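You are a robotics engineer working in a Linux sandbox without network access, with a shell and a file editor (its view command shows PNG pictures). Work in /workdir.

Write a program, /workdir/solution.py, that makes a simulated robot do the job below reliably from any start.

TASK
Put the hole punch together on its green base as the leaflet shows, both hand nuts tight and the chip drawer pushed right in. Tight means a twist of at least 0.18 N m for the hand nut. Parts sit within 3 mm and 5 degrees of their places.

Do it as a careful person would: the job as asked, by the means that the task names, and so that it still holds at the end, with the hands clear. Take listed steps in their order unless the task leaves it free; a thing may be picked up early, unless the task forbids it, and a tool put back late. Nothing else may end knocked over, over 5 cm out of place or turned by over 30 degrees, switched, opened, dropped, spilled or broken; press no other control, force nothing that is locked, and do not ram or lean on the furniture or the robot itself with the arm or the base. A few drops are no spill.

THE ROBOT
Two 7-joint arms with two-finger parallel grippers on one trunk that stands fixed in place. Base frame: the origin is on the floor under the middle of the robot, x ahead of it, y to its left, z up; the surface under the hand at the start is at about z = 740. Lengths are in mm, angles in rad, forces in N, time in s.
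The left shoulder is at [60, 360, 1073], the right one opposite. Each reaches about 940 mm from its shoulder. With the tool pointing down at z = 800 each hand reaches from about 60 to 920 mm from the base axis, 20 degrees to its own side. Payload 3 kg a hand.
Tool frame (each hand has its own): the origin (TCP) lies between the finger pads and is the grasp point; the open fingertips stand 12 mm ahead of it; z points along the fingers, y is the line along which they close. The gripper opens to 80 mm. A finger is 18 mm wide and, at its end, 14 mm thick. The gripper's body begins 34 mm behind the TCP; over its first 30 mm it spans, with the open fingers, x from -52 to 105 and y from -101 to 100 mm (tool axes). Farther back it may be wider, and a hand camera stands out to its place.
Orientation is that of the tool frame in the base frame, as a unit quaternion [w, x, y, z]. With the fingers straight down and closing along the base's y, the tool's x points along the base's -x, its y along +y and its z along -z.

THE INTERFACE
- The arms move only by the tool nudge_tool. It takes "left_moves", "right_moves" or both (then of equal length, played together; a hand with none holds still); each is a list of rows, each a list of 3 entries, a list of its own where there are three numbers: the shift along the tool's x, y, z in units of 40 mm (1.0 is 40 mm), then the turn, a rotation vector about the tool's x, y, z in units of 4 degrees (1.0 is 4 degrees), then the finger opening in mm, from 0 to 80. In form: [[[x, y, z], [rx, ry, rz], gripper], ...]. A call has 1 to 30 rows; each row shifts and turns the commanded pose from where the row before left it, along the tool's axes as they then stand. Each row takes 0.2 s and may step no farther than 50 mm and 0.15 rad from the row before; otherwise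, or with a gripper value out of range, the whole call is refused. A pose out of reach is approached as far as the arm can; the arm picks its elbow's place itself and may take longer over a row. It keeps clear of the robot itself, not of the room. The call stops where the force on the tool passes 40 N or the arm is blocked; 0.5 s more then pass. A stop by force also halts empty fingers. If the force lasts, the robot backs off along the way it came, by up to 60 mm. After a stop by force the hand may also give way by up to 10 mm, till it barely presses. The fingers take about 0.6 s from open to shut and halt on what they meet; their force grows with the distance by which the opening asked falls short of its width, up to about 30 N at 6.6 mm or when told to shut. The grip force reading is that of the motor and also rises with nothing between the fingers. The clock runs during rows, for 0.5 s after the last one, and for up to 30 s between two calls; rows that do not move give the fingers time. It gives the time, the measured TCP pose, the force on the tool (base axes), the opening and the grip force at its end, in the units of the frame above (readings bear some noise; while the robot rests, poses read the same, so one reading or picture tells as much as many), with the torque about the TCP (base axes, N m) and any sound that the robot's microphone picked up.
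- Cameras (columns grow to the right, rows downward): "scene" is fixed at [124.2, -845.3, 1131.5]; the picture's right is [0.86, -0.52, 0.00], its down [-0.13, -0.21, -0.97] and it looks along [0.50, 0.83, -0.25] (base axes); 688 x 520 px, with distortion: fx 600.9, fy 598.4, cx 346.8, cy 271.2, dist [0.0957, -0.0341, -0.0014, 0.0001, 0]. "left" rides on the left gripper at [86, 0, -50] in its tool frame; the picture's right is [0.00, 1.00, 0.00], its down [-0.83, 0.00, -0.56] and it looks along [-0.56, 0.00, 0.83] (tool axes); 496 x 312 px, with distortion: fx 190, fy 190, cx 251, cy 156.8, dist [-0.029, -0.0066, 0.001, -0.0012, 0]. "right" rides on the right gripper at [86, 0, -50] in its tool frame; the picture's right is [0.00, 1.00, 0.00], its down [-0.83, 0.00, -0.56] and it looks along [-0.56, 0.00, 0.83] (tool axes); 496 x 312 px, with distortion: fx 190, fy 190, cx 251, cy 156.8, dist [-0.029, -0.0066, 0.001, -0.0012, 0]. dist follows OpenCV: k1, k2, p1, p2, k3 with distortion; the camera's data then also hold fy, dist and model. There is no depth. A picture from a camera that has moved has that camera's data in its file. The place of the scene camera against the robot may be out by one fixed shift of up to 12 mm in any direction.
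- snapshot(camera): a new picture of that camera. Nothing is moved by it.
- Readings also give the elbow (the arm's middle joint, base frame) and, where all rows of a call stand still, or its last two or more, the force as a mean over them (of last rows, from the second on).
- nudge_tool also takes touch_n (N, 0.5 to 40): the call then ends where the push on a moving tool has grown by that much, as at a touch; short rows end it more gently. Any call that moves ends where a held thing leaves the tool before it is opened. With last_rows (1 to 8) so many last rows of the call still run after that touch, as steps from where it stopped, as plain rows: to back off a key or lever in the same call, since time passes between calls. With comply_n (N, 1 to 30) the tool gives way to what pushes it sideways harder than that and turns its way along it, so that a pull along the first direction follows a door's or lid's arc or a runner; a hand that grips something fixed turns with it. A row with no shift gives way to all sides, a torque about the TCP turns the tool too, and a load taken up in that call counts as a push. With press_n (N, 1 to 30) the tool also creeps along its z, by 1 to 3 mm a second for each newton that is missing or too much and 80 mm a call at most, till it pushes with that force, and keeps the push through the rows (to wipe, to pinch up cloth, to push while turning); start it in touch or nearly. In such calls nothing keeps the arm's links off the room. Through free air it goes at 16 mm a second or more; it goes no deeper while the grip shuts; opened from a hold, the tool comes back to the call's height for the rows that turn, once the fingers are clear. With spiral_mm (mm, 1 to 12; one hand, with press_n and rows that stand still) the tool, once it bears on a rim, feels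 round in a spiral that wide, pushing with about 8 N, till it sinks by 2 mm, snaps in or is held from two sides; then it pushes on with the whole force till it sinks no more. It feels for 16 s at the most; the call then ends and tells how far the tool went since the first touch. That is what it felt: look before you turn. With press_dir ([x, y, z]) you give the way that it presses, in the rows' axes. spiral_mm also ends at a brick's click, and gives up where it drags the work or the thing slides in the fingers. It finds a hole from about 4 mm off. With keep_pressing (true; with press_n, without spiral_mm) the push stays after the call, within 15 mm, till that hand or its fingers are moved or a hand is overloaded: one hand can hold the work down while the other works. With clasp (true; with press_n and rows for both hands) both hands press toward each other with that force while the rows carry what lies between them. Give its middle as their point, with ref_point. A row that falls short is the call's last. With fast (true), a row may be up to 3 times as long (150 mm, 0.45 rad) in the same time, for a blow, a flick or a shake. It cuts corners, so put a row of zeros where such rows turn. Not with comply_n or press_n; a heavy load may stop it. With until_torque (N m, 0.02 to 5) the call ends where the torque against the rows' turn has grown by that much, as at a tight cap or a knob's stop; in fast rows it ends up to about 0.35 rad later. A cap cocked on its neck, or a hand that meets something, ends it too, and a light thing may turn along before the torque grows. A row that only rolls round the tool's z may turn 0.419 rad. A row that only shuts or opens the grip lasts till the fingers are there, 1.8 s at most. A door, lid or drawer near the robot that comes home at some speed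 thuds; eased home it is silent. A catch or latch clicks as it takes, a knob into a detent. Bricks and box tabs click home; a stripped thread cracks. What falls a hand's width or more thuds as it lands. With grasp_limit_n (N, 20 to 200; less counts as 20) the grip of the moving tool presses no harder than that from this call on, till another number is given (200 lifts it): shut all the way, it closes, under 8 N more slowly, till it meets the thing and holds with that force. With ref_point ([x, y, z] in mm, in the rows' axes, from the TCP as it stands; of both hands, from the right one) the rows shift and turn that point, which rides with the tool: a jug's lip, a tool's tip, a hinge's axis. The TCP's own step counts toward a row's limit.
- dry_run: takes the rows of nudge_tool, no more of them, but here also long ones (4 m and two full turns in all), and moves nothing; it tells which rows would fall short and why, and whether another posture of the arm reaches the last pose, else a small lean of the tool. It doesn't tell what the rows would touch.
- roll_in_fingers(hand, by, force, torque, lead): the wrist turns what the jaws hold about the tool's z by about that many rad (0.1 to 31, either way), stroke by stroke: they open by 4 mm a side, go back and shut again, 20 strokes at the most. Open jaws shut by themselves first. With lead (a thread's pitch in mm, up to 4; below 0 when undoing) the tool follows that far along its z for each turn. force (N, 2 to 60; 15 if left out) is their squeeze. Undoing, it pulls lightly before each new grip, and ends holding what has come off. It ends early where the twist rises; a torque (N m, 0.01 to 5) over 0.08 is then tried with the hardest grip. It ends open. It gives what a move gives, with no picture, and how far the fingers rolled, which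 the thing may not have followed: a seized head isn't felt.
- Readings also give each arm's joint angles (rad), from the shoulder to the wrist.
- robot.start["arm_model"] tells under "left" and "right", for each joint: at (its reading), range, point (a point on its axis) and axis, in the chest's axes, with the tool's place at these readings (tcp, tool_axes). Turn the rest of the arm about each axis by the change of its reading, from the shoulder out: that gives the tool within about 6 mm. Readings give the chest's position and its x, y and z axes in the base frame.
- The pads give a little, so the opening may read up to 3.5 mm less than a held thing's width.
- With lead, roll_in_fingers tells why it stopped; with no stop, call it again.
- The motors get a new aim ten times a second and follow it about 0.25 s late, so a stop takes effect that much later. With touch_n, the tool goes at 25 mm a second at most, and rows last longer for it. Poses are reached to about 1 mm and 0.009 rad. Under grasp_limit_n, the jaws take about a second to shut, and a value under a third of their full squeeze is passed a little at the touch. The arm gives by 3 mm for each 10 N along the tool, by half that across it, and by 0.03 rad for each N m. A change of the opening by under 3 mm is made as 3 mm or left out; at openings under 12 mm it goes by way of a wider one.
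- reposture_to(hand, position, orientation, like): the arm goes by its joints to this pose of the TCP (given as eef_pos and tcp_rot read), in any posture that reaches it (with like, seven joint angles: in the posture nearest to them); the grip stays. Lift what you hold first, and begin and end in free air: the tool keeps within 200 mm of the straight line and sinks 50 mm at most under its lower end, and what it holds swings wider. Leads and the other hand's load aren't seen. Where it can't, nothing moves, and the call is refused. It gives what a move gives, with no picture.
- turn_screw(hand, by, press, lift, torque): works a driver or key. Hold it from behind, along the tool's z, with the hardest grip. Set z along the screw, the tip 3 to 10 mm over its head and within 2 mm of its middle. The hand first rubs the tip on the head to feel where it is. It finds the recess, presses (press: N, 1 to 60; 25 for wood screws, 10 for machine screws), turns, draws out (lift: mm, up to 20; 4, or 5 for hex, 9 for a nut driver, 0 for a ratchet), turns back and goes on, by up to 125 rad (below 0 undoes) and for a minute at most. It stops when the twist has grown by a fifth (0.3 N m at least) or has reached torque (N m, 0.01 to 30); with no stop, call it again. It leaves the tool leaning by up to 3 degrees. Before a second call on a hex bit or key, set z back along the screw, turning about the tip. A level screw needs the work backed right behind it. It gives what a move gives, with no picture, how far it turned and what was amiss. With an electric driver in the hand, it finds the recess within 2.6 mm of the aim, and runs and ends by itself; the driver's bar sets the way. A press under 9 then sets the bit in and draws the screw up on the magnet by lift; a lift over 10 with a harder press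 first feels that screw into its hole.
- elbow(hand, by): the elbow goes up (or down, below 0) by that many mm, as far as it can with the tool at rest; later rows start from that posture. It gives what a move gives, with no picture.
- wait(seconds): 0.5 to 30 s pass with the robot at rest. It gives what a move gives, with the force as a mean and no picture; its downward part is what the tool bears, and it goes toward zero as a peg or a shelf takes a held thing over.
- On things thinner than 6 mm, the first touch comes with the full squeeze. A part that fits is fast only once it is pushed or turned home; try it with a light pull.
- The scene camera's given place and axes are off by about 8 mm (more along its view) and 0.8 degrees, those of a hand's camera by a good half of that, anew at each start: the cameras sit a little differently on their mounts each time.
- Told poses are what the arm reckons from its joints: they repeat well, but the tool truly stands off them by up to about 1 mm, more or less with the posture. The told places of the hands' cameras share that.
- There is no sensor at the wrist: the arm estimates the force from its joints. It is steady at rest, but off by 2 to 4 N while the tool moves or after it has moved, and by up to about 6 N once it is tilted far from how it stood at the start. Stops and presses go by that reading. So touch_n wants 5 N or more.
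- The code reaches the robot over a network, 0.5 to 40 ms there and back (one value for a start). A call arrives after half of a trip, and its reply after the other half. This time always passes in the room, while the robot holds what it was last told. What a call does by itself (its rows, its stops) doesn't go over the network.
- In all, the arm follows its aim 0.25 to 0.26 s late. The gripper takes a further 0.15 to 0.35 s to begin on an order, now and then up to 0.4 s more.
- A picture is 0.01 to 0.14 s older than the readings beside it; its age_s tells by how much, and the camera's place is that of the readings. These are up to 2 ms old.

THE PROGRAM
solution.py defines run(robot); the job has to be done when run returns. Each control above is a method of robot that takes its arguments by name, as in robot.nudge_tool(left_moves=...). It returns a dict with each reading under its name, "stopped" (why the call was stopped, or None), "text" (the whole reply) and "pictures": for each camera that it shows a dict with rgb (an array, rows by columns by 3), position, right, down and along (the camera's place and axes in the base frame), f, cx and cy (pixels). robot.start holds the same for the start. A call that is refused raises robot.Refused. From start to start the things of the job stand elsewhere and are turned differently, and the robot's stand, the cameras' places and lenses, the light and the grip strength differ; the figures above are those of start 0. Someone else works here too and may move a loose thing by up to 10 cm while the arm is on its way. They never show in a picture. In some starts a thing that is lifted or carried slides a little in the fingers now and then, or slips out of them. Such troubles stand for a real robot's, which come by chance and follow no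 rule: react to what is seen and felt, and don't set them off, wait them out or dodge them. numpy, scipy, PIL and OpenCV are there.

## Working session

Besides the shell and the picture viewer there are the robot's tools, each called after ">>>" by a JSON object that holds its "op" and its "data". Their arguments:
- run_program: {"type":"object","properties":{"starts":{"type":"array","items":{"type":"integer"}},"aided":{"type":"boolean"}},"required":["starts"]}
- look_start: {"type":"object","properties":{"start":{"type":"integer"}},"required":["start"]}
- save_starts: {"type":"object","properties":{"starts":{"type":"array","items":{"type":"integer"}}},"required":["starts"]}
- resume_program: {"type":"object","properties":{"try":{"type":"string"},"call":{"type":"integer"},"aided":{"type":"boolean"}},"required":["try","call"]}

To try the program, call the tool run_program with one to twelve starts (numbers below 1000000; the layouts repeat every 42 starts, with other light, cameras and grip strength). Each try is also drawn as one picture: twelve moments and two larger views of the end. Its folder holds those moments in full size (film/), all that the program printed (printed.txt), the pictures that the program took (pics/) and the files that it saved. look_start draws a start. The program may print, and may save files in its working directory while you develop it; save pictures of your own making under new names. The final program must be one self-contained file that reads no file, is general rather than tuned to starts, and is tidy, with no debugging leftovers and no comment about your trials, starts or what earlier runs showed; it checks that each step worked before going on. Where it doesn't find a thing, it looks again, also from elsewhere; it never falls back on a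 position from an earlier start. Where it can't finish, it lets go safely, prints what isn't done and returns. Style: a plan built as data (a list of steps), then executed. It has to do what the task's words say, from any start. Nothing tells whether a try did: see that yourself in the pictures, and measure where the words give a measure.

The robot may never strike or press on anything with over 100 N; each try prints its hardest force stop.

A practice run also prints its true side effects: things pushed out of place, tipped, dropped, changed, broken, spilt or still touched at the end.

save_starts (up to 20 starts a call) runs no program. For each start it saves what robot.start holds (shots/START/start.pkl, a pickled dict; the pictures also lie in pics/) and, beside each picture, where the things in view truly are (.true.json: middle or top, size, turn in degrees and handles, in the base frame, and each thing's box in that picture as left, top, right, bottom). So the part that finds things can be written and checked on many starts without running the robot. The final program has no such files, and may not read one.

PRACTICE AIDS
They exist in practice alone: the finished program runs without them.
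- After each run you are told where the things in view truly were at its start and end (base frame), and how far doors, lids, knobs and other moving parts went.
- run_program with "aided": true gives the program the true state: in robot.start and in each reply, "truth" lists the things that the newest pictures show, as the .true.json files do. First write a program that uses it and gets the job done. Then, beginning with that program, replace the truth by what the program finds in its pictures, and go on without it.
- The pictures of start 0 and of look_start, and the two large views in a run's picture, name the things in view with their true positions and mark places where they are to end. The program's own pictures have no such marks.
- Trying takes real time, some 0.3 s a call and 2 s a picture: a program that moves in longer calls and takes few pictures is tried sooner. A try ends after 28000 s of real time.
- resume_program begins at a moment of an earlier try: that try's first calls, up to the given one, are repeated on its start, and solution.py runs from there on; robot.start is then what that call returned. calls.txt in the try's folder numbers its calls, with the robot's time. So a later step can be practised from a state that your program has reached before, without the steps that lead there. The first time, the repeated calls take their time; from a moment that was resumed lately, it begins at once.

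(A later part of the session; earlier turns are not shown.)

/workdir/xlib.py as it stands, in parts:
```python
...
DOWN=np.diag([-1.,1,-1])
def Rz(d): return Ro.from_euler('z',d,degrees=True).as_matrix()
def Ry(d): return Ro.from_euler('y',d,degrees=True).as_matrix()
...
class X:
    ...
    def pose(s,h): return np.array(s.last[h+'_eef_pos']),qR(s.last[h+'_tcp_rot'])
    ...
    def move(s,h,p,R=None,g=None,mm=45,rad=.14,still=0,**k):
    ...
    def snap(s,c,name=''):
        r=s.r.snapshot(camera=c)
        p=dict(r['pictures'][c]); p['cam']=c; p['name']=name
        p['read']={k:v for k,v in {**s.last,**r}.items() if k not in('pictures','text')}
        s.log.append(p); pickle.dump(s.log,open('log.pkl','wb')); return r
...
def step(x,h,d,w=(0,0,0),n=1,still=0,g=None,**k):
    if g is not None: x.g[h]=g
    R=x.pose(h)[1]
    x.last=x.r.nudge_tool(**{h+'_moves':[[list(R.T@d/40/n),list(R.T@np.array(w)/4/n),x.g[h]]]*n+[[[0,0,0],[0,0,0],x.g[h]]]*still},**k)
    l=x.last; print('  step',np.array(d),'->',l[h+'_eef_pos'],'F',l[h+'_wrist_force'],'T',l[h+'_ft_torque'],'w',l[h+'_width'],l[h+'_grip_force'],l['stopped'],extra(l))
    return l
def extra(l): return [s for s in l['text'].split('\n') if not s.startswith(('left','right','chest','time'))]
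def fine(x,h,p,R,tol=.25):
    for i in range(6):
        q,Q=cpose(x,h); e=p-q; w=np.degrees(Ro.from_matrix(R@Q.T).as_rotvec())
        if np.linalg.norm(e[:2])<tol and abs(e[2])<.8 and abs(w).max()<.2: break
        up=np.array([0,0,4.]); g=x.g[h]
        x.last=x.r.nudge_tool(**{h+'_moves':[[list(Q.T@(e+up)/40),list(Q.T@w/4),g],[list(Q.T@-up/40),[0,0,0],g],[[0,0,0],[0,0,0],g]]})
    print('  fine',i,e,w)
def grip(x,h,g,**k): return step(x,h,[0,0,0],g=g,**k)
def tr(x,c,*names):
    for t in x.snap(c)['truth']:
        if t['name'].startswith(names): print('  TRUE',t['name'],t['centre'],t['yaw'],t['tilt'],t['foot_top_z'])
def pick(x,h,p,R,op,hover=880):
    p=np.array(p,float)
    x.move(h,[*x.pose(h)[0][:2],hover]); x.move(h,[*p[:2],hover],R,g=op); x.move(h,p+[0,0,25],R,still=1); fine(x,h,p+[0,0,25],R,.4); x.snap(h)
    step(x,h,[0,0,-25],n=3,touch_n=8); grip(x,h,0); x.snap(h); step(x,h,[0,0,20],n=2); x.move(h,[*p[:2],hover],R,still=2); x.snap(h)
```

>>> {"op": "resume_program", "data": {"try": "008_start0", "call": 101, "aided": true}}

```text
start 0: the program ran to its end; ended at 133 s after 77 calls; force stops 1, the hardest at 40 N; side effects: w punch guide is still touched; picture: runs/009_start0/film.png
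truly, at the start (base frame, mm): die plate middle [673.0, 255.0, 751.0], turned -4.0 degrees; guide block middle [654.0, 386.0, 781.0], turned 42.0 degrees; brass spacer middle [614.0, -161.0, 758.0], turned -90.0 degrees; brass spacer middle [658.0, -161.0, 758.0], turned -90.0 degrees; return spring middle [501.0, -85.0, 753.0], turned 124.0 degrees; punch pin middle [510.0, -4.0, 745.0], turned -114.0 degrees; return spring middle [801.0, -190.0, 753.0], turned 37.0 degrees; punch pin middle [752.0, 174.0, 745.0], turned 28.0 degrees; return spring middle [768.0, 191.0, 753.0], turned 27.0 degrees; punch pin middle [437.0, -35.0, 745.0], turned 93.0 degrees; return spring middle [544.0, -119.0, 753.0], turned 23.0 degrees; press bar middle [541.0, 89.0, 759.0], turned 10.0 degrees; chip drawer middle [799.0, -329.0, 748.0], turned -6.0 degrees; hand nut middle [763.0, -173.0, 756.0], turned -101.0 degrees; hand nut middle [801.0, -56.0, 748.0], turned -105.0 degrees; slat rest middle [676.0, 293.0, 744.0], turned -4.0 degrees
truly, at the end (base frame, mm): die plate middle [680.0, 100.0, 771.0], turned -90.0 degrees; guide block middle [680.0, 99.0, 817.0], turned -90.0 degrees; return spring middle [501.0, -85.0, 753.0], turned 124.0 degrees; punch pin middle [510.0, -4.0, 745.0], turned -114.0 degrees; return spring middle [801.0, -190.0, 753.0], turned 37.0 degrees; punch pin middle [752.0, 174.0, 745.0], turned 28.0 degrees; return spring middle [768.0, 191.0, 753.0], turned 27.0 degrees; punch pin middle [437.0, -35.0, 745.0], turned 93.0 degrees; return spring middle [544.0, -119.0, 753.0], turned 23.0 degrees; punch pin middle [736.0, 112.0, 745.0], turned 23.0 degrees; press bar middle [541.0, 89.0, 759.0], turned 10.0 degrees; chip drawer middle [799.0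, -329.0, 748.0], turned -6.0 degrees; hand nut middle [763.0, -173.0, 756.0], turned -101.0 degrees; hand nut middle [801.0, -56.0, 748.0], turned -105.0 degrees; slat rest middle [676.0, 293.0, 744.0], turned -4.0 degrees; parts board middle [680.0, -115.0, 754.0], turned -90.0 degrees
 0.7 -0.5] [ 0.11  0.04 -0.06] F [-0.4, -0.7, 1.2] w 59.8 t 112.3 real 0.8 None []
  fine 2 [ 0.21  0.23 -0.15] [ 0.17 -0.16  0.02]
  step [  0   0 -25] -> [654.6, 386.6, 768.7] F [-1.3, 0.3, 0.3] T [0.15, -0.02, -0.04] w 59.8 0.0 stopped in row 3 (left hand): the force on the tool changed by as much as was asked; the commanded pose now lies on the row's line, as far along as the tool got ['stops so far: 1, the hardest at 40 N', "stopped in row 3 (left hand): the force on the tool changed by as much as was asked; the commanded pose now lies on the row's line, as far along as the tool got"]
  step [0 0 0] -> [653.7, 386.6, 768.8] F [0.4, 0.2, -0.3] T [0.11, 0.15, -0.16] w 43.9 30.1 None ['stops so far: 1, the hardest at 40 N']
  step [ 0  0 20] -> [652.6, 386.4, 787.7] F [-0.5, -1.4, -3.7] T [0.26, 0.02, -0.09] w 43.9 30.4 None ['stops so far: 1, the hardest at 40 N']
left to [654. 386. 900.] err [1.2 0.1 0.5] [-0.19  0.17 -0.06] F [-0.7, 0.6, -2.7] w 43.9 t 120.4 real 1.8 None []
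  TRUE guide block [655.0, 386.0, 913.0] 42.0 4 [872.0, 953.0]
left to [680.   99.6 900. ] err [ 0.1 -0.3 -0.9] [ 0.32 -0.16  0.02] F [0.1, -0.3, -2.1] w 43.9 t 124.5 real 5.0 None []
left to [680.   99.6 838. ] err [-0.1  0.3 -0.1] [-0.16  0.    0.02] F [1.5, -1.4, -3.1] w 43.9 t 125.6 real 1.3 None []
  fine 2 [0.12 0.15 0.01] [ 0.06  0.09 -0.1 ]
  TRUE guide block [680.0, 99.0, 849.0] -90.0 3 [810.0, 888.0]
  step [ 0  0 -3] -> [679.5, 98.8, 833.8] F [1.4, -2.0, -2.3] T [0.06, 0.11, 0.02] w 43.9 30.0 None ['stops so far: 1, the hardest at 40 N']
  step [ 0  0 -3] -> [679.5, 98.9, 832.2] F [2.0, -5.2, -1.0] T [0.28, 0.01, 0.1] w 43.9 30.2 None ['stops so far: 1, the hardest at 40 N']
  step [ 0  0 -3] -> [679.7, 99.0, 828.1] F [1.2, -2.5, -1.6] T [0.03, 0.05, -0.03] w 43.9 30.2 None ['stops so far: 1, the hardest at 40 N']
  step [ 0  0 -3] -> [679.4, 98.7, 825.6] F [2.9, -4.5, -1.3] T [0.15, 0.27, 0.0] w 43.9 30.6 None ['stops so far: 1, the hardest at 40 N']
  step [  0   0 -30] -> [679.4, 99.2, 805.4] F [1.5, -2.9, -2.3] T [-0.1, 0.06, -0.06] w 43.9 30.6 stopped in row 6 (left hand): the force on the tool changed by as much as was asked; the commanded pose now lies on the row's line, as far along as the tool got ['stops so far: 1, the hardest at 40 N', "stopped in row 6 (left hand): the force on the tool changed by as much as was asked; the commanded pose now lies on the row's line, as far along as the tool got"]
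  TRUE guide block [680.0, 99.0, 817.0] -90.0 2 [779.0, 855.0]
```

```bash
cd /workdir; tail -2 runs/009*/calls.txt; sed -i "s/l\['stopped'\],extra(l))/str(l['stopped'])[:30],extra(l))/; s/'chest','time'))/'chest','time','stop'))/" xlib.py; cat > e6.py <<'E'
def run(robot):
    x=X(robot); h='left'; x.g['left']=0
    grip(x,h,56); x.move(h,[680,99.6,920]); tr(x,'scene','guide','brass'); x.move(h,[500,350,1000],DOWN)
    h='right'; q=[692,21.6]; R=DOWN
    pick(x,h,[763,-173,767],DOWN,44,890)
    x.move(h,q+[890],R); x.move(h,q+[826],R,still=1); fine(x,h,np.array(q+[826]),R); x.snap(h)
    for i in range(4):
        if step(x,h,[0,0,-3],touch_n=6)['stopped']: break
    tr(x,h,'hand')
    for i in range(4):
        t=time.time()
        x.last=l=robot.roll_in_fingers(hand=h,by=20,force=20,torque=.25,lead=1.25)
        print(l[h+'_eef_pos'],l[h+'_tcp_rot'],l[h+'_wrist_force'],l[h+'_ft_torque'],l[h+'_width'],l['stopped'],l['time'],time.time()-t,[s for s in l['text'].split('\n') if not s.startswith(('left','right_','chest','time'))]); tr(x,h,'hand')
E
cat xlib.py e6.py > solution.py
```

```text
177 132.6 s snapshot
178 132.6 s snapshot
```

>>> {"op": "resume_program", "data": {"try": "009_start0", "call": 176, "aided": true}}

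```text
start 0: the program ran to its end; ended at 179 s after 45 calls; force stops 2, the hardest at 55 N; side effects: none; picture: runs/010_start0/film.png
truly, at the start (base frame, mm): die plate middle [673.0, 255.0, 751.0], turned -4.0 degrees; guide block middle [654.0, 386.0, 781.0], turned 42.0 degrees; brass spacer middle [614.0, -161.0, 758.0], turned -90.0 degrees; brass spacer middle [658.0, -161.0, 758.0], turned -90.0 degrees; return spring middle [501.0, -85.0, 753.0], turned 124.0 degrees; punch pin middle [510.0, -4.0, 745.0], turned -114.0 degrees; return spring middle [801.0, -190.0, 753.0], turned 37.0 degrees; punch pin middle [752.0, 174.0, 745.0], turned 28.0 degrees; return spring middle [768.0, 191.0, 753.0], turned 27.0 degrees; punch pin middle [437.0, -35.0, 745.0], turned 93.0 degrees; return spring middle [544.0, -119.0, 753.0], turned 23.0 degrees; press bar middle [541.0, 89.0, 759.0], turned 10.0 degrees; chip drawer middle [799.0, -329.0, 748.0], turned -6.0 degrees; hand nut middle [763.0, -173.0, 756.0], turned -101.0 degrees; hand nut middle [801.0, -56.0, 748.0], turned -105.0 degrees; slat rest middle [676.0, 293.0, 744.0], turned -4.0 degrees
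truly, at the end (base frame, mm): die plate middle [680.0, 100.0, 771.0], turned -90.0 degrees; guide block middle [678.0, 100.0, 814.0], turned -90.0 degrees; brass spacer middle [692.0, 22.0, 777.0], turned -90.0 degrees; brass spacer middle [692.0, 178.0, 777.0], turned -91.0 degrees; return spring middle [501.0, -85.0, 753.0], turned 124.0 degrees; punch pin middle [510.0, -4.0, 745.0], turned -114.0 degrees; return spring middle [801.0, -190.0, 753.0], turned 37.0 degrees; punch pin middle [752.0, 174.0, 745.0], turned 28.0 degrees; return spring middle [768.0, 191.0, 753.0], turned 27.0 degrees; punch pin middle [437.0, -35.0, 745.0], turned 93.0 degrees; return spring middle [544.0, -119.0, 753.0], turned 23.0 degrees; punch pin middle [736.0, 112.0, 745.0], turned 23.0 degrees; press bar middle [541.0, 89.0, 759.0], turned 10.0 degrees; chip drawer middle [799.0, -329.0, 748.0], turned -6.0 degrees; hand nut middle [692.0, 22.0, 812.0], turned 158.0 degrees; hand nut middle [801.0, -56.0, 748.0], turned -105.0 degrees
.5] F [2.5, 0.6, -0.9] T [-0.18, 0.3, -0.17] w 28.6 29.8 None []
right to [ 763. -173.  890.] err [-0.1  0.6 -0.4] [0.   0.   0.11] F [1.5, 0.4, -0.1] w 28.6 t 153.2 real 1.0 None []
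right to [692.   21.6 890. ] err [ 0.  -0.3  0.3] [-0.11 -0.11  0.  ] F [2.1, -0.8, 0.1] w 28.3 t 154.7 real 1.1 None []
right to [692.   21.6 826. ] err [ 0.2 -0.3 -2.3] [0.11 0.23 0.  ] F [2.3, -0.6, -5.1] w 28.3 t 155.8 real 0.8 None []
  fine 3 [ 0.17 -0.13  0.17] [-0.16  0.15  0.01]
  step [ 0  0 -3] -> [692.0, 21.3, 824.0] F [2.2, 0.3, 0.6] T [-0.02, 0.15, 0.01] w 28.3 30.0 stopped in row 1 (right hand): []
  TRUE hand nut [692.0, 22.0, 812.0] -103.0 0 [804.0, 820.0]
  TRUE hand nut [801.0, -56.0, 748.0] -105.0 0 [740.0, 756.0]
[708.8, 19.8, 827.4] [0.009, -0.076, 0.997, -0.005] [5.8, 0.9, -1.4] [0.0, 0.19, -0.24] 66.8 the force on the tool passed its limit at 55 N (the readings are from after the stop); the commanded pose is now the measured one 172.1 8.327659368515015 ['stops so far: 2, the hardest at 55 N', 'stopped: the force on the tool passed its limit at 55 N (the readings are from after the stop); the commanded pose is now the measured one', 'fingers rolled: 1.047', 'strokes: 1']
  TRUE hand nut [692.0, 22.0, 812.0] -163.0 0 [804.0, 820.0]
  TRUE hand nut [801.0, -56.0, 748.0] -105.0 0 [740.0, 756.0]
[715.1, 25.1, 828.5] [0.015, -0.078, 0.997, -0.004] [10.3, 1.3, -1.9] [-0.23, -0.06, -0.06] 0.0 the grip shut on nothing 175.1 2.433034658432007 ['stops so far: 2, the hardest at 55 N', 'fingers rolled: 0.0', 'strokes: 0', 'stopped: the grip shut on nothing']
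  TRUE hand nut [692.0, 22.0, 812.0] 158.0 0 [804.0, 820.0]
  TRUE hand nut [801.0, -56.0, 748.0] -105.0 0 [740.0, 756.0]
[715.2, 25.8, 827.3] [0.011, -0.078, 0.997, -0.004] [0.5, -0.3, 0.6] [-0.11, 0.03, 0.0] 0.0 the jaws are shut, and hold nothing 177.2 1.186514139175415 ['stops so far: 2, the hardest at 55 N', 'fingers rolled: 0.0', 'strokes: 0', 'stopped: the jaws are shut, and hold nothing']
  TRUE hand nut [692.0, 22.0, 812.0] 158.0 0 [804.0, 820.0]
  TRUE hand nut [801.0, -56.0, 748.0] -105.0 0 [740.0, 756.0]
[715.2, 25.8, 827.3] [0.011, -0.078, 0.997, -0.004] [0.3, -0.6, 0.6] [-0.08, 0.01, -0.01] 0.0 the jaws are shut, and hold nothing 179.2 1.0743060111999512 ['stops so far: 2, the hardest at 55 N', 'fingers rolled: 0.0', 'strokes: 0', 'stopped: the jaws are shut, and hold nothing']
  TRUE hand nut [692.0, 22.0, 812.0] 158.0 0 [804.0, 820.0]
  TRUE hand nut [801.0, -56.0, 748.0] -105.0 0 [740.0, 756.0]
```

```bash
cd /workdir
cat > e6.py <<'E'
def nut(x,h,q,R):
    x.move(h,q+[890],R); x.move(h,q+[832],R,still=1); fine(x,h,np.array(q+[832]),R); x.snap(h)
    for i in range(6):
        if step(x,h,[0,0,-2],touch_n=6)['stopped']: break
    for i in range(4):
        t=time.time()
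        x.last=l=x.r.roll_in_fingers(hand=h,by=20,force=20,torque=.25,lead=1.25)
        print(l[h+'_eef_pos'],l[h+'_tcp_rot'],l[h+'_wrist_force'],l[h+'_ft_torque'],l[h+'_width'],l['time'],time.time()-t,[s for s in l['text'].split('\n') if not s.startswith(('left','right_','chest','time'))]); tr(x,h,'hand','guide')
        if l['stopped']: break
    x.g[h]=40; x.move(h,q+[890])
def run(robot):
    x=X(robot); h='left'; x.g['left']=0
    grip(x,h,56); x.move(h,[680,99.6,920]); tr(x,'scene','guide'); x.move(h,[500,350,1000],DOWN)
    h='right'
    pick(x,h,[763,-173,767],DOWN,44,890)
    nut(x,h,[692,21.6],Rz(120)@DOWN)
E
cat xlib.py e6.py > solution.py
```

```text
(no output)
```

>>> {"op": "resume_program", "data": {"try": "009_start0", "call": 176, "aided": true}}

```text
start 0: the program ran to its end; ended at 181 s after 41 calls; force stops 1, the hardest at 49 N; side effects: none; picture: runs/011_start0/film.png
truly, at the start (base frame, mm): die plate middle [673.0, 255.0, 751.0], turned -4.0 degrees; guide block middle [654.0, 386.0, 781.0], turned 42.0 degrees; brass spacer middle [614.0, -161.0, 758.0], turned -90.0 degrees; brass spacer middle [658.0, -161.0, 758.0], turned -90.0 degrees; return spring middle [501.0, -85.0, 753.0], turned 124.0 degrees; punch pin middle [510.0, -4.0, 745.0], turned -114.0 degrees; return spring middle [801.0, -190.0, 753.0], turned 37.0 degrees; punch pin middle [752.0, 174.0, 745.0], turned 28.0 degrees; return spring middle [768.0, 191.0, 753.0], turned 27.0 degrees; punch pin middle [437.0, -35.0, 745.0], turned 93.0 degrees; return spring middle [544.0, -119.0, 753.0], turned 23.0 degrees; press bar middle [541.0, 89.0, 759.0], turned 10.0 degrees; chip drawer middle [799.0, -329.0, 748.0], turned -6.0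 degrees; hand nut middle [763.0, -173.0, 756.0], turned -101.0 degrees; hand nut middle [801.0, -56.0, 748.0], turned -105.0 degrees; slat rest middle [676.0, 293.0, 744.0], turned -4.0 degrees
truly, at the end (base frame, mm): die plate middle [680.0, 100.0, 771.0], turned -90.0 degrees; guide block middle [678.0, 100.0, 814.0], turned -90.0 degrees; return spring middle [501.0, -85.0, 753.0], turned 124.0 degrees; punch pin middle [510.0, -4.0, 745.0], turned -114.0 degrees; return spring middle [801.0, -190.0, 753.0], turned 37.0 degrees; punch pin middle [752.0, 174.0, 745.0], turned 28.0 degrees; return spring middle [768.0, 191.0, 753.0], turned 27.0 degrees; punch pin middle [437.0, -35.0, 745.0], turned 93.0 degrees; return spring middle [544.0, -119.0, 753.0], turned 23.0 degrees; punch pin middle [736.0, 112.0, 745.0], turned 23.0 degrees; press bar middle [541.0, 89.0, 759.0], turned 10.0 degrees; chip drawer middle [799.0, -329.0, 748.0], turned -6.0 degrees; hand nut middle [692.0, 22.0, 812.0], turned 178.0 degrees; hand nut middle [801.0, -56.0, 748.0], turned -105.0 degrees; parts board middle [680.0, -115.0, 754.0], turned -90.0 degrees; leaflet middle [958.0, -26.0, 873.0], turned -89.0 degrees
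9.6 920. ] err [-0.1  0.4  0.5] [-0.08  0.08  0.  ] F [0.2, 0.6, -1.2] w 55.9 t 134.8 real 0.5 None []
  TRUE guide block [679.0, 100.0, 814.0] -90.0 2 [778.0, 850.0]
left to [ 500.  350. 1000.] err [ 1.   0.2 -0.2] [ 0.   -0.11 -0.23] F [-0.8, -0.4, -0.9] w 55.9 t 137.7 real 1.2 None []
right to [ 500.4 -249.2  890. ] err [ 0.   0.  -0.2] [-0.    0.23  0.11] F [2.1, -0.7, 0.8] w 80.0 t 139.3 real 0.6 None []
right to [ 763. -173.  890.] err [-0.1  0.2  1.5] [-0.11  0.11  0.11] F [1.4, -1.0, 1.0] w 44.1 t 141.2 real 0.8 None []
right to [ 763. -173.  792.] err [ 0.6 -0.1  0.1] [ 0.34 -0.23 -0.34] F [1.8, -0.6, 0.4] w 44.1 t 142.7 real 0.6 None []
  fine 2 [-0.19 -0.05  0.42] [-0.03 -0.01 -0.15]
  step [  0   0 -25] -> [763.0, -174.1, 766.4] F [0.7, -0.5, 2.3] T [0.1, 0.14, 0.06] w 44.1 0.0 None []
  step [0 0 0] -> [762.5, -173.8, 766.6] F [1.3, 0.0, 1.5] T [0.01, 0.22, 0.1] w 28.6 30.0 None []
  step [ 0  0 20] -> [762.3, -173.9, 786.3] F [1.7, -0.1, 1.1] T [-0.18, 0.16, -0.02] w 28.6 29.3 None []
right to [ 763. -173.  890.] err [0.9 0.2 1. ] [0.11 0.   0.11] F [1.4, 0.0, 1.3] w 28.6 t 150.6 real 1.0 None []
right to [692.   21.6 890. ] err [ 1.2  0.6 -1.1] [-0.3   0.17 -0.41] F [0.5, -1.2, 0.5] w 28.6 t 154.2 real 2.4 None []
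right to [692.   21.6 832. ] err [-0.7  0.3  0. ] [ 0.1  -0.06  0.1 ] F [1.1, 0.8, 0.4] w 28.6 t 155.3 real 0.7 None []
  fine 5 [ 0.29 -0.5  -0.01] [-0.12  0.05 -0.1 ]
  step [ 0  0 -2] -> [691.5, 21.0, 829.2] F [1.1, 0.1, 0.7] T [-0.15, 0.04, -0.06] w 28.6 30.0 None []
  step [ 0  0 -2] -> [691.5, 21.1, 827.0] F [1.0, 0.2, 0.6] T [-0.03, 0.09, 0.12] w 28.6 30.2 None []
  step [ 0  0 -2] -> [691.7, 21.0, 825.8] F [1.6, 0.4, 1.2] T [-0.01, 0.14, 0.19] w 28.6 30.1 None []
  step [ 0  0 -2] -> [692.2, 21.2, 823.1] F [3.4, -0.5, 1.4] T [0.12, 0.11, -0.01] w 28.6 30.0 stopped in row 1 (right hand): []
[707.2, 21.8, 825.7] [0.003, -0.06, 0.998, -0.004] [7.1, 3.2, -1.9] [-0.05, 0.35, -0.27] 67.0 179.7 9.363261222839355 ['stops so far: 2, the hardest at 49 N', 'stopped: the force on the tool passed its limit at 49 N (the readings are from after the stop); the commanded pose is now the measured one', 'fingers rolled: 3.491', 'strokes: 2']
  TRUE guide block [678.0, 100.0, 814.0] -90.0 4 [777.0, 850.0]
  TRUE hand nut [692.0, 22.0, 812.0] 178.0 0 [804.0, 820.0]
  TRUE hand nut [801.0, -56.0, 748.0] -105.0 0 [740.0, 756.0]
right to [692.   21.6 890. ] err [-1.1 -1.3  0.3] [-0.    0.    0.69] F [1.9, 0.5, 0.5] w 39.9 t 181.1 real 1.2 None []
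```

```bash
cd /workdir; tail -5 runs/011*/calls.txt; cat > e7.py <<'E'
def strokes(x,h,n,first=90):
    def call(rows,**k):
        x.last=l=x.r.nudge_tool(**{h+'_moves':rows},**k); R=x.pose(h)[1]
        return '%s yaw %.1f F%s Tz %.2f w%.1f %s'%(l[h+'_eef_pos'],np.degrees(np.arctan2(-R[1,0],-R[0,0])),l[h+'_wrist_force'],l[h+'_ft_torque'][2],l[h+'_width'],str(l['stopped'])[:90]+str(extra(l)))
    for i in range(n):
        a=first if i==0 else 90
        s=call([[[0,0,a/360*1.25/40/12],[0,0,a/48],0]]*12,until_torque=.3); print(i,s)
        if x.last['stopped']: break
        call([[[0,0,0],[0,0,0],38]]); call([[[0,0,0],[0,0,-90/16],38]]*4); call([[[0,0,0],[0,0,0],0]])
        if i%4==0: tr(x,h,'hand nut','guide')
    for i in range(5): print(call([[[0,0,0],[0,0,.5],0]]+[[[0,0,0],[0,0,0],0]]*2))
    tr(x,h,'hand nut','guide')
def run(robot):
    x=X(robot); h='right'; x.g[h]=0
    strokes(x,h,24,75)
E
cat xlib.py e7.py > solution.py
```

```text
213 164.1 s nudge_tool
214 165.2 s nudge_tool
215 179.7 s roll_in_fingers
216 179.7 s snapshot
217 181.1 s nudge_tool
```

>>> {"op": "resume_program", "data": {"try": "011_start0", "call": 214, "aided": true}}

```text
start 0: the program ran to its end; ended at 342 s after 108 calls; force stops 0; side effects: w punch nut0 is still touched; picture: runs/012_start0/film.png
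truly, at the start (base frame, mm): die plate middle [673.0, 255.0, 751.0], turned -4.0 degrees; guide block middle [654.0, 386.0, 781.0], turned 42.0 degrees; brass spacer middle [614.0, -161.0, 758.0], turned -90.0 degrees; brass spacer middle [658.0, -161.0, 758.0], turned -90.0 degrees; return spring middle [501.0, -85.0, 753.0], turned 124.0 degrees; punch pin middle [510.0, -4.0, 745.0], turned -114.0 degrees; return spring middle [801.0, -190.0, 753.0], turned 37.0 degrees; punch pin middle [752.0, 174.0, 745.0], turned 28.0 degrees; return spring middle [768.0, 191.0, 753.0], turned 27.0 degrees; punch pin middle [437.0, -35.0, 745.0], turned 93.0 degrees; return spring middle [544.0, -119.0, 753.0], turned 23.0 degrees; press bar middle [541.0, 89.0, 759.0], turned 10.0 degrees; chip drawer middle [799.0, -329.0, 748.0], turned -6.0 degrees; hand nut middle [763.0, -173.0, 756.0], turned -101.0 degrees; hand nut middle [801.0, -56.0, 748.0], turned -105.0 degrees; slat rest middle [676.0, 293.0, 744.0], turned -4.0 degrees
truly, at the end (base frame, mm): die plate middle [680.0, 100.0, 771.0], turned -90.0 degrees; guide block middle [680.0, 100.0, 814.0], turned -90.0 degrees; return spring middle [501.0, -85.0, 753.0], turned 124.0 degrees; punch pin middle [510.0, -4.0, 745.0], turned -114.0 degrees; return spring middle [801.0, -190.0, 753.0], turned 37.0 degrees; punch pin middle [752.0, 174.0, 745.0], turned 28.0 degrees; return spring middle [768.0, 191.0, 753.0], turned 27.0 degrees; punch pin middle [437.0, -35.0, 745.0], turned 93.0 degrees; return spring middle [544.0, -119.0, 753.0], turned 23.0 degrees; punch pin middle [736.0, 112.0, 745.0], turned 23.0 degrees; press bar middle [541.0, 89.0, 759.0], turned 10.0 degrees; chip drawer middle [799.0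, -329.0, 748.0], turned -6.0 degrees; hand nut middle [692.0, 22.0, 805.0], turned 23.0 degrees; hand nut middle [801.0, -56.0, 748.0], turned -105.0 degrees; parts board middle [680.0, -115.0, 754.0], turned -90.0 degrees; leaflet middle [958.0, -26.0, 873.0], turned -89.0 degrees
None[]
7 [691.8, 21.3, 822.6] yaw 44.7 F[4.7, 4.1, -0.3] Tz 0.07 w29.0 None[]
8 [691.5, 21.1, 822.6] yaw 45.0 F[1.3, -0.6, 1.6] Tz 0.02 w28.6 None[]
  TRUE guide block [679.0, 100.0, 814.0] -90.0 2 [778.0, 850.0]
  TRUE hand nut [692.0, 22.0, 810.0] -56.0 0 [802.0, 818.0]
  TRUE hand nut [801.0, -56.0, 748.0] -105.0 0 [740.0, 756.0]
9 [691.9, 21.4, 823.2] yaw 44.8 F[4.7, 2.0, 0.8] Tz 0.07 w28.6 None[]
10 [691.6, 20.9, 823.2] yaw 44.8 F[1.4, 0.4, 2.2] Tz 0.02 w28.1 None[]
11 [691.8, 21.1, 823.4] yaw 44.8 F[1.6, 0.0, 2.1] Tz 0.05 w28.8 None[]
12 [691.7, 21.3, 822.8] yaw 45.0 F[1.8, -0.4, 0.1] Tz 0.09 w28.1 None[]
  TRUE guide block [679.0, 100.0, 814.0] -90.0 2 [778.0, 850.0]
  TRUE hand nut [692.0, 22.0, 808.0] -56.0 0 [800.0, 816.0]
  TRUE hand nut [801.0, -56.0, 748.0] -105.0 0 [740.0, 756.0]
13 [691.9, 21.3, 822.7] yaw 44.8 F[4.4, 1.8, 0.1] Tz 0.02 w28.6 None[]
14 [691.5, 20.9, 823.0] yaw 45.0 F[1.5, 0.9, 0.8] Tz 0.00 w28.1 None[]
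15 [691.4, 21.0, 823.2] yaw 44.7 F[0.5, 1.2, 2.1] Tz 0.01 w28.6 None[]
16 [691.7, 21.2, 823.0] yaw 44.9 F[1.8, 0.9, 1.9] Tz 0.01 w28.1 None[]
  TRUE guide block [679.0, 100.0, 814.0] -90.0 2 [778.0, 850.0]
  TRUE hand nut [692.0, 22.0, 807.0] -56.0 0 [799.0, 815.0]
  TRUE hand nut [801.0, -56.0, 748.0] -105.0 0 [740.0, 756.0]
17 [691.8, 21.5, 823.0] yaw 44.8 F[4.2, 4.1, 0.9] Tz 0.03 w28.6 None[]
18 [691.7, 21.4, 822.9] yaw 44.8 F[0.6, -1.5, -0.3] Tz -0.08 w28.1 None[]
19 [691.7, 21.4, 823.1] yaw 44.8 F[0.9, -0.6, 0.2] Tz -0.02 w28.6 None[]
20 [691.7, 21.0, 822.8] yaw 45.0 F[-0.5, 0.0, 2.1] Tz 0.05 w28.1 None[]
  TRUE guide block [679.0, 100.0, 814.0] -90.0 2 [778.0, 850.0]
  TRUE hand nut [692.0, 22.0, 806.0] -57.0 0 [798.0, 814.0]
  TRUE hand nut [801.0, -56.0, 748.0] -105.0 0 [740.0, 756.0]
21 [691.7, 20.9, 822.8] yaw 44.8 F[1.3, 0.5, 1.6] Tz 0.02 w28.6 None[]
22 [691.4, 20.6, 823.0] yaw 44.6 F[1.4, 1.9, 0.9] Tz -0.05 w28.1 None[]
23 [691.5, 20.9, 822.6] yaw 45.0 F[0.8, -0.1, -1.1] Tz -0.12 w28.6 None[]
[692.0, 21.3, 822.9] yaw 133.0 F[4.7, 1.2, 0.0] Tz -0.07 w28.1 None[]
[692.0, 21.2, 822.9] yaw 131.1 F[3.5, 0.3, 1.2] Tz -0.02 w28.1 None[]
[691.9, 21.3, 822.9] yaw 129.2 F[2.3, 1.1, 1.7] Tz 0.16 w28.1 None[]
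[691.9, 21.3, 822.9] yaw 127.1 F[4.6, 2.0, 2.0] Tz 0.06 w28.1 None[]
[691.9, 21.3, 822.9] yaw 125.2 F[3.9, 2.4, 1.9] Tz 0.11 w28.1 None[]
  TRUE guide block [680.0, 100.0, 814.0] -90.0 0 [779.0, 849.0]
  TRUE hand nut [692.0, 22.0, 805.0] 23.0 0 [797.0, 813.0]
  TRUE hand nut [801.0, -56.0, 748.0] -105.0 0 [740.0, 756.0]
```

```bash
cd /workdir; tail -1 runs/012*/calls.txt; cat > e8.py <<'E'
def run(robot):
    x=X(robot); h='right'; x.g[h]=0
    def call(rows,**k):
        x.last=l=x.r.nudge_tool(**{h+'_moves':rows},**k); R=x.pose(h)[1]
        return '%s yaw %.1f F%s Tz %.2f w%.1f %s'%(l[h+'_eef_pos'],np.degrees(np.arctan2(-R[1,0],-R[0,0])),l[h+'_wrist_force'],l[h+'_ft_torque'][2],l[h+'_width'],str(l['stopped'])[:120]+str(extra(l)))
    grip(x,h,38); step(x,h,[0,0,-6]); grip(x,h,0)
    for k in range(2):
        for i in range(10):
            print(call([[[0,0,0],[0,0,1],0]]*2+[[[0,0,0],[0,0,0],0]]*2))
            if abs(x.last[h+'_ft_torque'][2])>.6: break
        else:
            tr(x,h,'hand nut');grip(x,h,38);call([[[0,0,0],[0,0,-90/16],38]]*4);grip(x,h,0); continue
        break
    tr(x,h,'hand nut')
    print(call([[[0,0,0],[0,0,0],38]])); print(call([[[0,0,0],[0,0,-1],38]]*5));grip(x,h,0)
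    print(call([[[0,0,0],[0,0,.5],0]]*10,until_torque=.3));tr(x,h,'hand nut')
    grip(x,h,38); x.move(h,[692,21,890])
E
cat xlib.py e8.py > solution.py
```

```text
322 342.1 s snapshot
```

>>> {"op": "resume_program", "data": {"try": "012_start0", "call": 322, "aided": true}}

```text
start 0: the program ran to its end; ended at 386 s after 39 calls; force stops 0; side effects: none; picture: runs/013_start0/film.png
truly, at the start (base frame, mm): die plate middle [673.0, 255.0, 751.0], turned -4.0 degrees; guide block middle [654.0, 386.0, 781.0], turned 42.0 degrees; brass spacer middle [614.0, -161.0, 758.0], turned -90.0 degrees; brass spacer middle [658.0, -161.0, 758.0], turned -90.0 degrees; return spring middle [501.0, -85.0, 753.0], turned 124.0 degrees; punch pin middle [510.0, -4.0, 745.0], turned -114.0 degrees; return spring middle [801.0, -190.0, 753.0], turned 37.0 degrees; punch pin middle [752.0, 174.0, 745.0], turned 28.0 degrees; return spring middle [768.0, 191.0, 753.0], turned 27.0 degrees; punch pin middle [437.0, -35.0, 745.0], turned 93.0 degrees; return spring middle [544.0, -119.0, 753.0], turned 23.0 degrees; press bar middle [541.0, 89.0, 759.0], turned 10.0 degrees; chip drawer middle [799.0, -329.0, 748.0], turned -6.0 degrees; hand nut middle [763.0, -173.0, 756.0], turned -101.0 degrees; hand nut middle [801.0, -56.0, 748.0], turned -105.0 degrees; slat rest middle [676.0, 293.0, 744.0], turned -4.0 degrees
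truly, at the end (base frame, mm): die plate middle [680.0, 100.0, 771.0], turned -90.0 degrees; guide block middle [680.0, 100.0, 814.0], turned -90.0 degrees; return spring middle [501.0, -85.0, 753.0], turned 124.0 degrees; punch pin middle [510.0, -4.0, 745.0], turned -114.0 degrees; return spring middle [801.0, -190.0, 753.0], turned 37.0 degrees; punch pin middle [752.0, 174.0, 745.0], turned 28.0 degrees; return spring middle [768.0, 191.0, 753.0], turned 27.0 degrees; punch pin middle [437.0, -35.0, 745.0], turned 93.0 degrees; return spring middle [544.0, -119.0, 753.0], turned 23.0 degrees; punch pin middle [736.0, 112.0, 745.0], turned 23.0 degrees; press bar middle [541.0, 89.0, 759.0], turned 10.0 degrees; chip drawer middle [799.0, -329.0, 748.0], turned -6.0 degrees; hand nut middle [692.0, 22.0, 805.0], turned -1.0 degrees; hand nut middle [801.0, -56.0, 748.0], turned -105.0 degrees; parts board middle [680.0, -115.0, 754.0], turned -90.0 degrees; leaflet middle [958.0, -26.0, 873.0], turned -89.0 degrees
8] Tz 0.39 w28.1 None[]
[691.8, 20.9, 817.1] yaw 69.8 F[1.2, 0.0, 0.7] Tz 0.54 w28.1 None[]
[691.5, 20.6, 817.1] yaw 61.2 F[-0.8, -1.2, 1.4] Tz 0.39 w29.0 None[]
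[691.5, 20.8, 817.1] yaw 53.5 F[0.5, -0.5, 1.3] Tz 0.36 w29.2 None[]
[691.5, 20.8, 817.0] yaw 45.2 F[1.5, -0.7, 0.9] Tz -0.16 w28.8 None[]
  TRUE hand nut [692.0, 22.0, 805.0] 0.0 0 [797.0, 813.0]
  TRUE hand nut [801.0, -56.0, 748.0] -105.0 0 [740.0, 756.0]
  step [0 0 0] -> [691.5, 20.8, 817.0] F [0.8, -1.1, 1.3] T [0.1, 0.17, -0.06] w 37.8 0.1 None []
  step [0 0 0] -> [691.9, 21.2, 817.8] F [4.0, 2.7, 1.4] T [0.21, -0.16, 0.06] w 28.8 30.1 None []
[691.5, 21.7, 817.8] yaw 127.5 F[1.0, -0.1, -0.2] Tz 0.19 w29.2 None[]
[691.8, 21.2, 817.7] yaw 119.3 F[3.7, 1.6, 0.0] Tz 0.18 w29.0 None[]
[691.7, 21.3, 817.6] yaw 110.8 F[0.6, -0.7, 2.3] Tz 0.11 w28.1 None[]
[691.7, 21.2, 817.6] yaw 103.8 F[-0.1, -1.5, 2.3] Tz 0.49 w28.1 None[]
[691.8, 21.8, 817.5] yaw 95.5 F[4.1, 1.6, 1.2] Tz 0.37 w29.0 None[]
[691.7, 21.1, 817.5] yaw 87.2 F[3.7, 0.5, 0.3] Tz 0.02 w29.2 None[]
[691.7, 21.3, 817.5] yaw 79.1 F[0.4, -0.8, 1.6] Tz 0.07 w28.8 None[]
[691.7, 21.2, 817.5] yaw 71.3 F[0.8, 0.8, 1.0] Tz 0.36 w27.9 None[]
[691.6, 21.1, 817.5] yaw 63.4 F[0.5, -0.5, 1.3] Tz 0.46 w28.6 None[]
[691.6, 21.3, 817.5] yaw 55.3 F[1.6, -0.5, 1.6] Tz 0.29 w29.2 None[]
  TRUE hand nut [692.0, 22.0, 805.0] -1.0 0 [797.0, 813.0]
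  TRUE hand nut [801.0, -56.0, 748.0] -105.0 0 [740.0, 756.0]
  step [0 0 0] -> [691.5, 21.3, 817.4] F [1.2, -0.2, 1.2] T [0.25, 0.07, 0.15] w 38.0 0.0 None []
  step [0 0 0] -> [691.9, 21.5, 817.3] F [3.6, 2.6, 1.3] T [-0.12, 0.02, 0.07] w 27.9 29.9 None []
  TRUE hand nut [692.0, 22.0, 805.0] -1.0 0 [797.0, 813.0]
  TRUE hand nut [801.0, -56.0, 748.0] -105.0 0 [740.0, 756.0]
[691.4, 20.6, 817.4] yaw 144.8 F[1.3, 0.4, 1.5] Tz 0.10 w38.0 None[]
[693.2, 20.6, 817.9] yaw 164.7 F[4.4, 0.2, 2.3] Tz -0.17 w38.0 None[]
  step [0 0 0] -> [692.6, 21.3, 817.6] F [7.8, 2.6, 1.1] T [-0.26, 0.19, 0.0] w 29.2 30.5 None []
[692.3, 21.4, 817.6] yaw 163.8 F[1.9, 1.8, 1.7] Tz -0.11 w29.2 stopped in row 3 (right hand): the torque grew by the amount asked; the commanded pose is now the measured one[]
  TRUE hand nut [692.0, 22.0, 805.0] -1.0 0 [797.0, 813.0]
  TRUE hand nut [801.0, -56.0, 748.0] -105.0 0 [740.0, 756.0]
  step [0 0 0] -> [692.6, 21.0, 817.6] F [2.8, -0.8, 1.7] T [-0.01, 0.04, 0.02] w 37.8 0.0 None []
right to [692.  21. 890.] err [-0.8  0.8  0.1] [-0.13 -0.1  -0.  ] F [0.2, 0.1, -0.7] w 38.0 t 385.6 real 1.0 None []
```

```bash
cd /workdir; head -11 runs/013*/printed.txt | cut -c1-150; tail -1 runs/013*/calls.txt
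```

```text
  step [0 0 0] -> [691.8, 21.4, 822.8] F [-0.1, -0.6, 1.9] T [0.01, -0.03, 0.06] w 38.0 0.0 None []
  step [ 0  0 -6] -> [691.9, 21.2, 817.2] F [0.0, 0.1, 2.3] T [-0.05, 0.02, 0.06] w 38.0 0.1 None []
  step [0 0 0] -> [692.0, 21.3, 817.2] F [1.4, 0.8, 1.6] T [-0.16, 0.25, 0.03] w 28.6 30.3 None []
[692.0, 21.3, 817.2] yaw 117.2 F[1.6, -1.1, 2.0] Tz 0.10 w28.3 None[]
[692.0, 21.2, 817.2] yaw 109.5 F[2.1, -0.4, 1.1] Tz 0.28 w28.3 None[]
[691.9, 21.2, 817.1] yaw 101.6 F[-0.4, -0.5, 2.2] Tz 0.54 w28.8 None[]
[691.9, 20.9, 817.1] yaw 93.2 F[2.2, -0.1, 0.5] Tz 0.12 w29.2 None[]
[691.9, 21.4, 817.1] yaw 85.1 F[1.5, 0.9, 1.0] Tz 0.06 w28.8 None[]
[691.8, 20.5, 817.1] yaw 77.1 F[-1.3, -0.8, 1.8] Tz 0.39 w28.1 None[]
[691.8, 20.9, 817.1] yaw 69.8 F[1.2, 0.0, 0.7] Tz 0.54 w28.1 None[]
[691.5, 20.6, 817.1] yaw 61.2 F[-0.8, -1.2, 1.4] Tz 0.39 w29.0 None[]
361 385.6 s nudge_tool
```

```bash
cd /workdir; cat > e9.py <<'E'
def run(robot):
    x=X(robot); h='right'; x.g[h]=38
    for p,q in (([501,-85,766],[670,51.6]),([544,-119,766],[670,83.6])):
        pick(x,h,p,DOWN,26,890); R=DOWN
        x.move(h,q+[890],R); x.move(h,q+[828],R,still=1); fine(x,h,np.array(q+[828]),R); x.snap(h)
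        for i in range(6):
            if step(x,h,[0,0,-2.5],touch_n=5)['stopped']: break
        grip(x,h,18); x.move(h,q+[890],R); tr(x,h,'return')
    pick(x,h,[492.7,3.7,752.8],Rz(-24)@DOWN,28,890); tr(x,'scene','punch')
    R=Ry(-84)@Rz(180)@DOWN; q=Ro.from_matrix(R).as_quat()
    x.move(h,[560,0,950])
    x.last=robot.reposture_to(hand=h,position=[600,50,950],orientation=[q[3],*q[:3]]); print(x.last['text'][300:])
    x.move(h,[664.2,51.6,900],R);x.move(h,[664.2,51.6,870],R,still=1); fine(x,h,np.array([664.2,51.6,870]),R);tr(x,h,'punch'); x.snap('scene')
    for i in range(10):
        if step(x,h,[0,0,-3],touch_n=5)['stopped']: break
    tr(x,h,'punch','return')
    grip(x,h,20); tr(x,h,'punch','return'); x.move(h,[620,51,880]); x.snap(h)
E
cat xlib.py e9.py > solution.py; sed -i 's/^def tr(x,c,\*names):/def tr(x,c,*names,zmin=770):/; s/if t\[.name.\].startswith(names):/if t["name"].startswith(names) and t["centre"][2]>zmin:/; s/^        print(h,.to.,p,.err./        if np.linalg.norm(q-p)>2 or s.last["stopped"]: print(h,"to",p,"err"/' xlib.py solution.py
```

```text
(no output)
```

>>> {"op": "resume_program", "data": {"try": "013_start0", "call": 361, "aided": true}}

```text
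start 0: the program ran to its end; ended at 488 s after 139 calls; force stops 0; side effects: none; picture: runs/014_start0/film.png
truly, at the start (base frame, mm): die plate middle [673.0, 255.0, 751.0], turned -4.0 degrees; guide block middle [654.0, 386.0, 781.0], turned 42.0 degrees; brass spacer middle [614.0, -161.0, 758.0], turned -90.0 degrees; brass spacer middle [658.0, -161.0, 758.0], turned -90.0 degrees; return spring middle [501.0, -85.0, 753.0], turned 124.0 degrees; punch pin middle [510.0, -4.0, 745.0], turned -114.0 degrees; return spring middle [801.0, -190.0, 753.0], turned 37.0 degrees; punch pin middle [752.0, 174.0, 745.0], turned 28.0 degrees; return spring middle [768.0, 191.0, 753.0], turned 27.0 degrees; punch pin middle [437.0, -35.0, 745.0], turned 93.0 degrees; return spring middle [544.0, -119.0, 753.0], turned 23.0 degrees; press bar middle [541.0, 89.0, 759.0], turned 10.0 degrees; chip drawer middle [799.0, -329.0, 748.0], turned -6.0 degrees; hand nut middle [763.0, -173.0, 756.0], turned -101.0 degrees; hand nut middle [801.0, -56.0, 748.0], turned -105.0 degrees; slat rest middle [676.0, 293.0, 744.0], turned -4.0 degrees
truly, at the end (base frame, mm): die plate middle [680.0, 100.0, 771.0], turned -90.0 degrees; guide block middle [680.0, 100.0, 814.0], turned -90.0 degrees; return spring middle [670.0, 53.0, 806.0], turned 124.0 degrees; punch pin middle [671.0, 52.0, 804.0], turned 79.0 degrees; return spring middle [801.0, -190.0, 753.0], turned 37.0 degrees; punch pin middle [752.0, 174.0, 745.0], turned 28.0 degrees; punch pin middle [437.0, -35.0, 745.0], turned 93.0 degrees; return spring middle [670.0, 84.0, 806.0], turned 23.0 degrees; punch pin middle [736.0, 112.0, 745.0], turned 23.0 degrees; press bar middle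 [541.0, 89.0, 759.0], turned 10.0 degrees; chip drawer middle [799.0, -329.0, 748.0], turned -6.0 degrees; hand nut middle [692.0, 22.0, 805.0], turned -1.0 degrees; hand nut middle [801.0, -56.0, 748.0], turned -105.0 degrees; parts board middle [680.0, -115.0, 754.0], turned -90.0 degrees; slat rest middle [676.0, 293.0, 744.0], turned -4.0 degrees; brass letter middle [585.0, 495.0, 760.0], turned -90.0 degrees
0 [793.0, 819.0]
  fine 5 [-0.24 -0.11  0.18] [-0.06 -0.18  0.12]
  step [  0   0 -25] -> [492.7, 3.1, 752.8] F [1.8, 0.2, 0.7] T [0.05, 0.19, 0.09] w 27.5 0.0 None []
  step [0 0 0] -> [492.7, 3.1, 752.8] F [1.2, -0.2, 0.8] T [0.06, 0.12, 0.07] w 12.6 29.8 None []
  step [ 0  0 20] -> [493.1, 2.1, 772.3] F [1.1, -0.1, -1.8] T [-0.03, 0.13, -0.1] w 12.6 30.3 None []
  TRUE punch pin [509.0, -3.0, 883.0] -115.0 84 [872.0, 894.0]
]
right_eef_pos: [599.8, 49.7, 950.4]
right_tcp_rot: [0.003, 0.744, -0.001, 0.668]
right_wrist_force: [0.2, -2.3, -1.0]
right_ft_torque: [-0.23, -0.32, 0.01]
right_width: 12.6
right_grip_force: 29.6
right_joint angles: [1.466, 0.602, -0.709, 2.032, -2.005, 0.815, -0.354]
right_elbow: [136.9, -135.8, 1297.9]
chest position: [-0.0, 0.0, 1073.2]
chest axes: [[1.0, 0.0, 0.0], [0.0, 1.0, 0.0], [0.0, 0.0, 1.0]]
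stops so far: 1, the hardest at 40 N
  fine 5 [ 0.29 -0.12  0.77] [ 0.05 -0.02  0.27]
  TRUE punch pin [670.0, 52.0, 851.0] 76.0 1 [827.0, 876.0]
  step [ 0  0 -3] -> [664.3, 51.2, 867.7] F [0.3, -1.2, 0.4] T [-0.13, -0.02, 0.01] w 12.6 29.8 None []
  step [ 0  0 -3] -> [664.1, 51.2, 864.5] F [0.8, -0.9, 0.8] T [-0.21, -0.2, 0.12] w 12.6 29.8 None []
  step [ 0  0 -3] -> [664.3, 51.0, 861.5] F [0.8, -0.9, 0.8] T [-0.09, -0.01, 0.01] w 12.6 30.6 None []
  step [ 0  0 -3] -> [664.5, 51.0, 857.9] F [1.0, -0.8, 0.7] T [-0.28, -0.04, 0.2] w 12.6 30.0 None []
  step [ 0  0 -3] -> [663.8, 50.3, 855.5] F [0.8, -0.5, 1.2] T [-0.08, 0.16, 0.02] w 12.6 30.5 None []
  step [ 0  0 -3] -> [664.0, 50.3, 852.6] F [0.6, -1.1, 1.3] T [-0.11, 0.03, 0.16] w 12.6 30.2 None []
  step [ 0  0 -3] -> [663.9, 50.4, 849.4] F [0.7, -1.1, 1.0] T [-0.12, 0.07, 0.22] w 12.6 30.1 None []
  step [ 0  0 -3] -> [664.1, 50.1, 845.8] F [0.5, -1.2, 0.9] T [-0.15, 0.17, 0.25] w 12.6 29.9 None []
  step [ 0  0 -3] -> [663.9, 50.5, 842.9] F [-0.1, -1.2, 0.8] T [-0.24, -0.04, 0.23] w 12.6 29.9 None []
  step [ 0  0 -3] -> [663.9, 50.6, 840.0] F [-0.1, -1.7, 1.4] T [-0.24, 0.09, 0.36] w 12.6 29.7 None []
  TRUE return spring [670.0, 51.0, 806.0] 124.0 0 [793.0, 819.0]
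  TRUE punch pin [670.0, 51.0, 821.0] 76.0 1 [796.0, 845.0]
  TRUE return spring [670.0, 84.0, 806.0] 23.0 0 [793.0, 819.0]
  step [0 0 0] -> [663.9, 50.5, 840.1] F [-0.3, -1.5, 1.6] T [-0.25, 0.09, 0.35] w 19.7 0.1 None []
  TRUE return spring [670.0, 53.0, 806.0] 124.0 0 [793.0, 819.0]
  TRUE punch pin [671.0, 52.0, 804.0] 79.0 0 [779.0, 828.0]
  TRUE return spring [670.0, 84.0, 806.0] 23.0 0 [793.0, 819.0]
```

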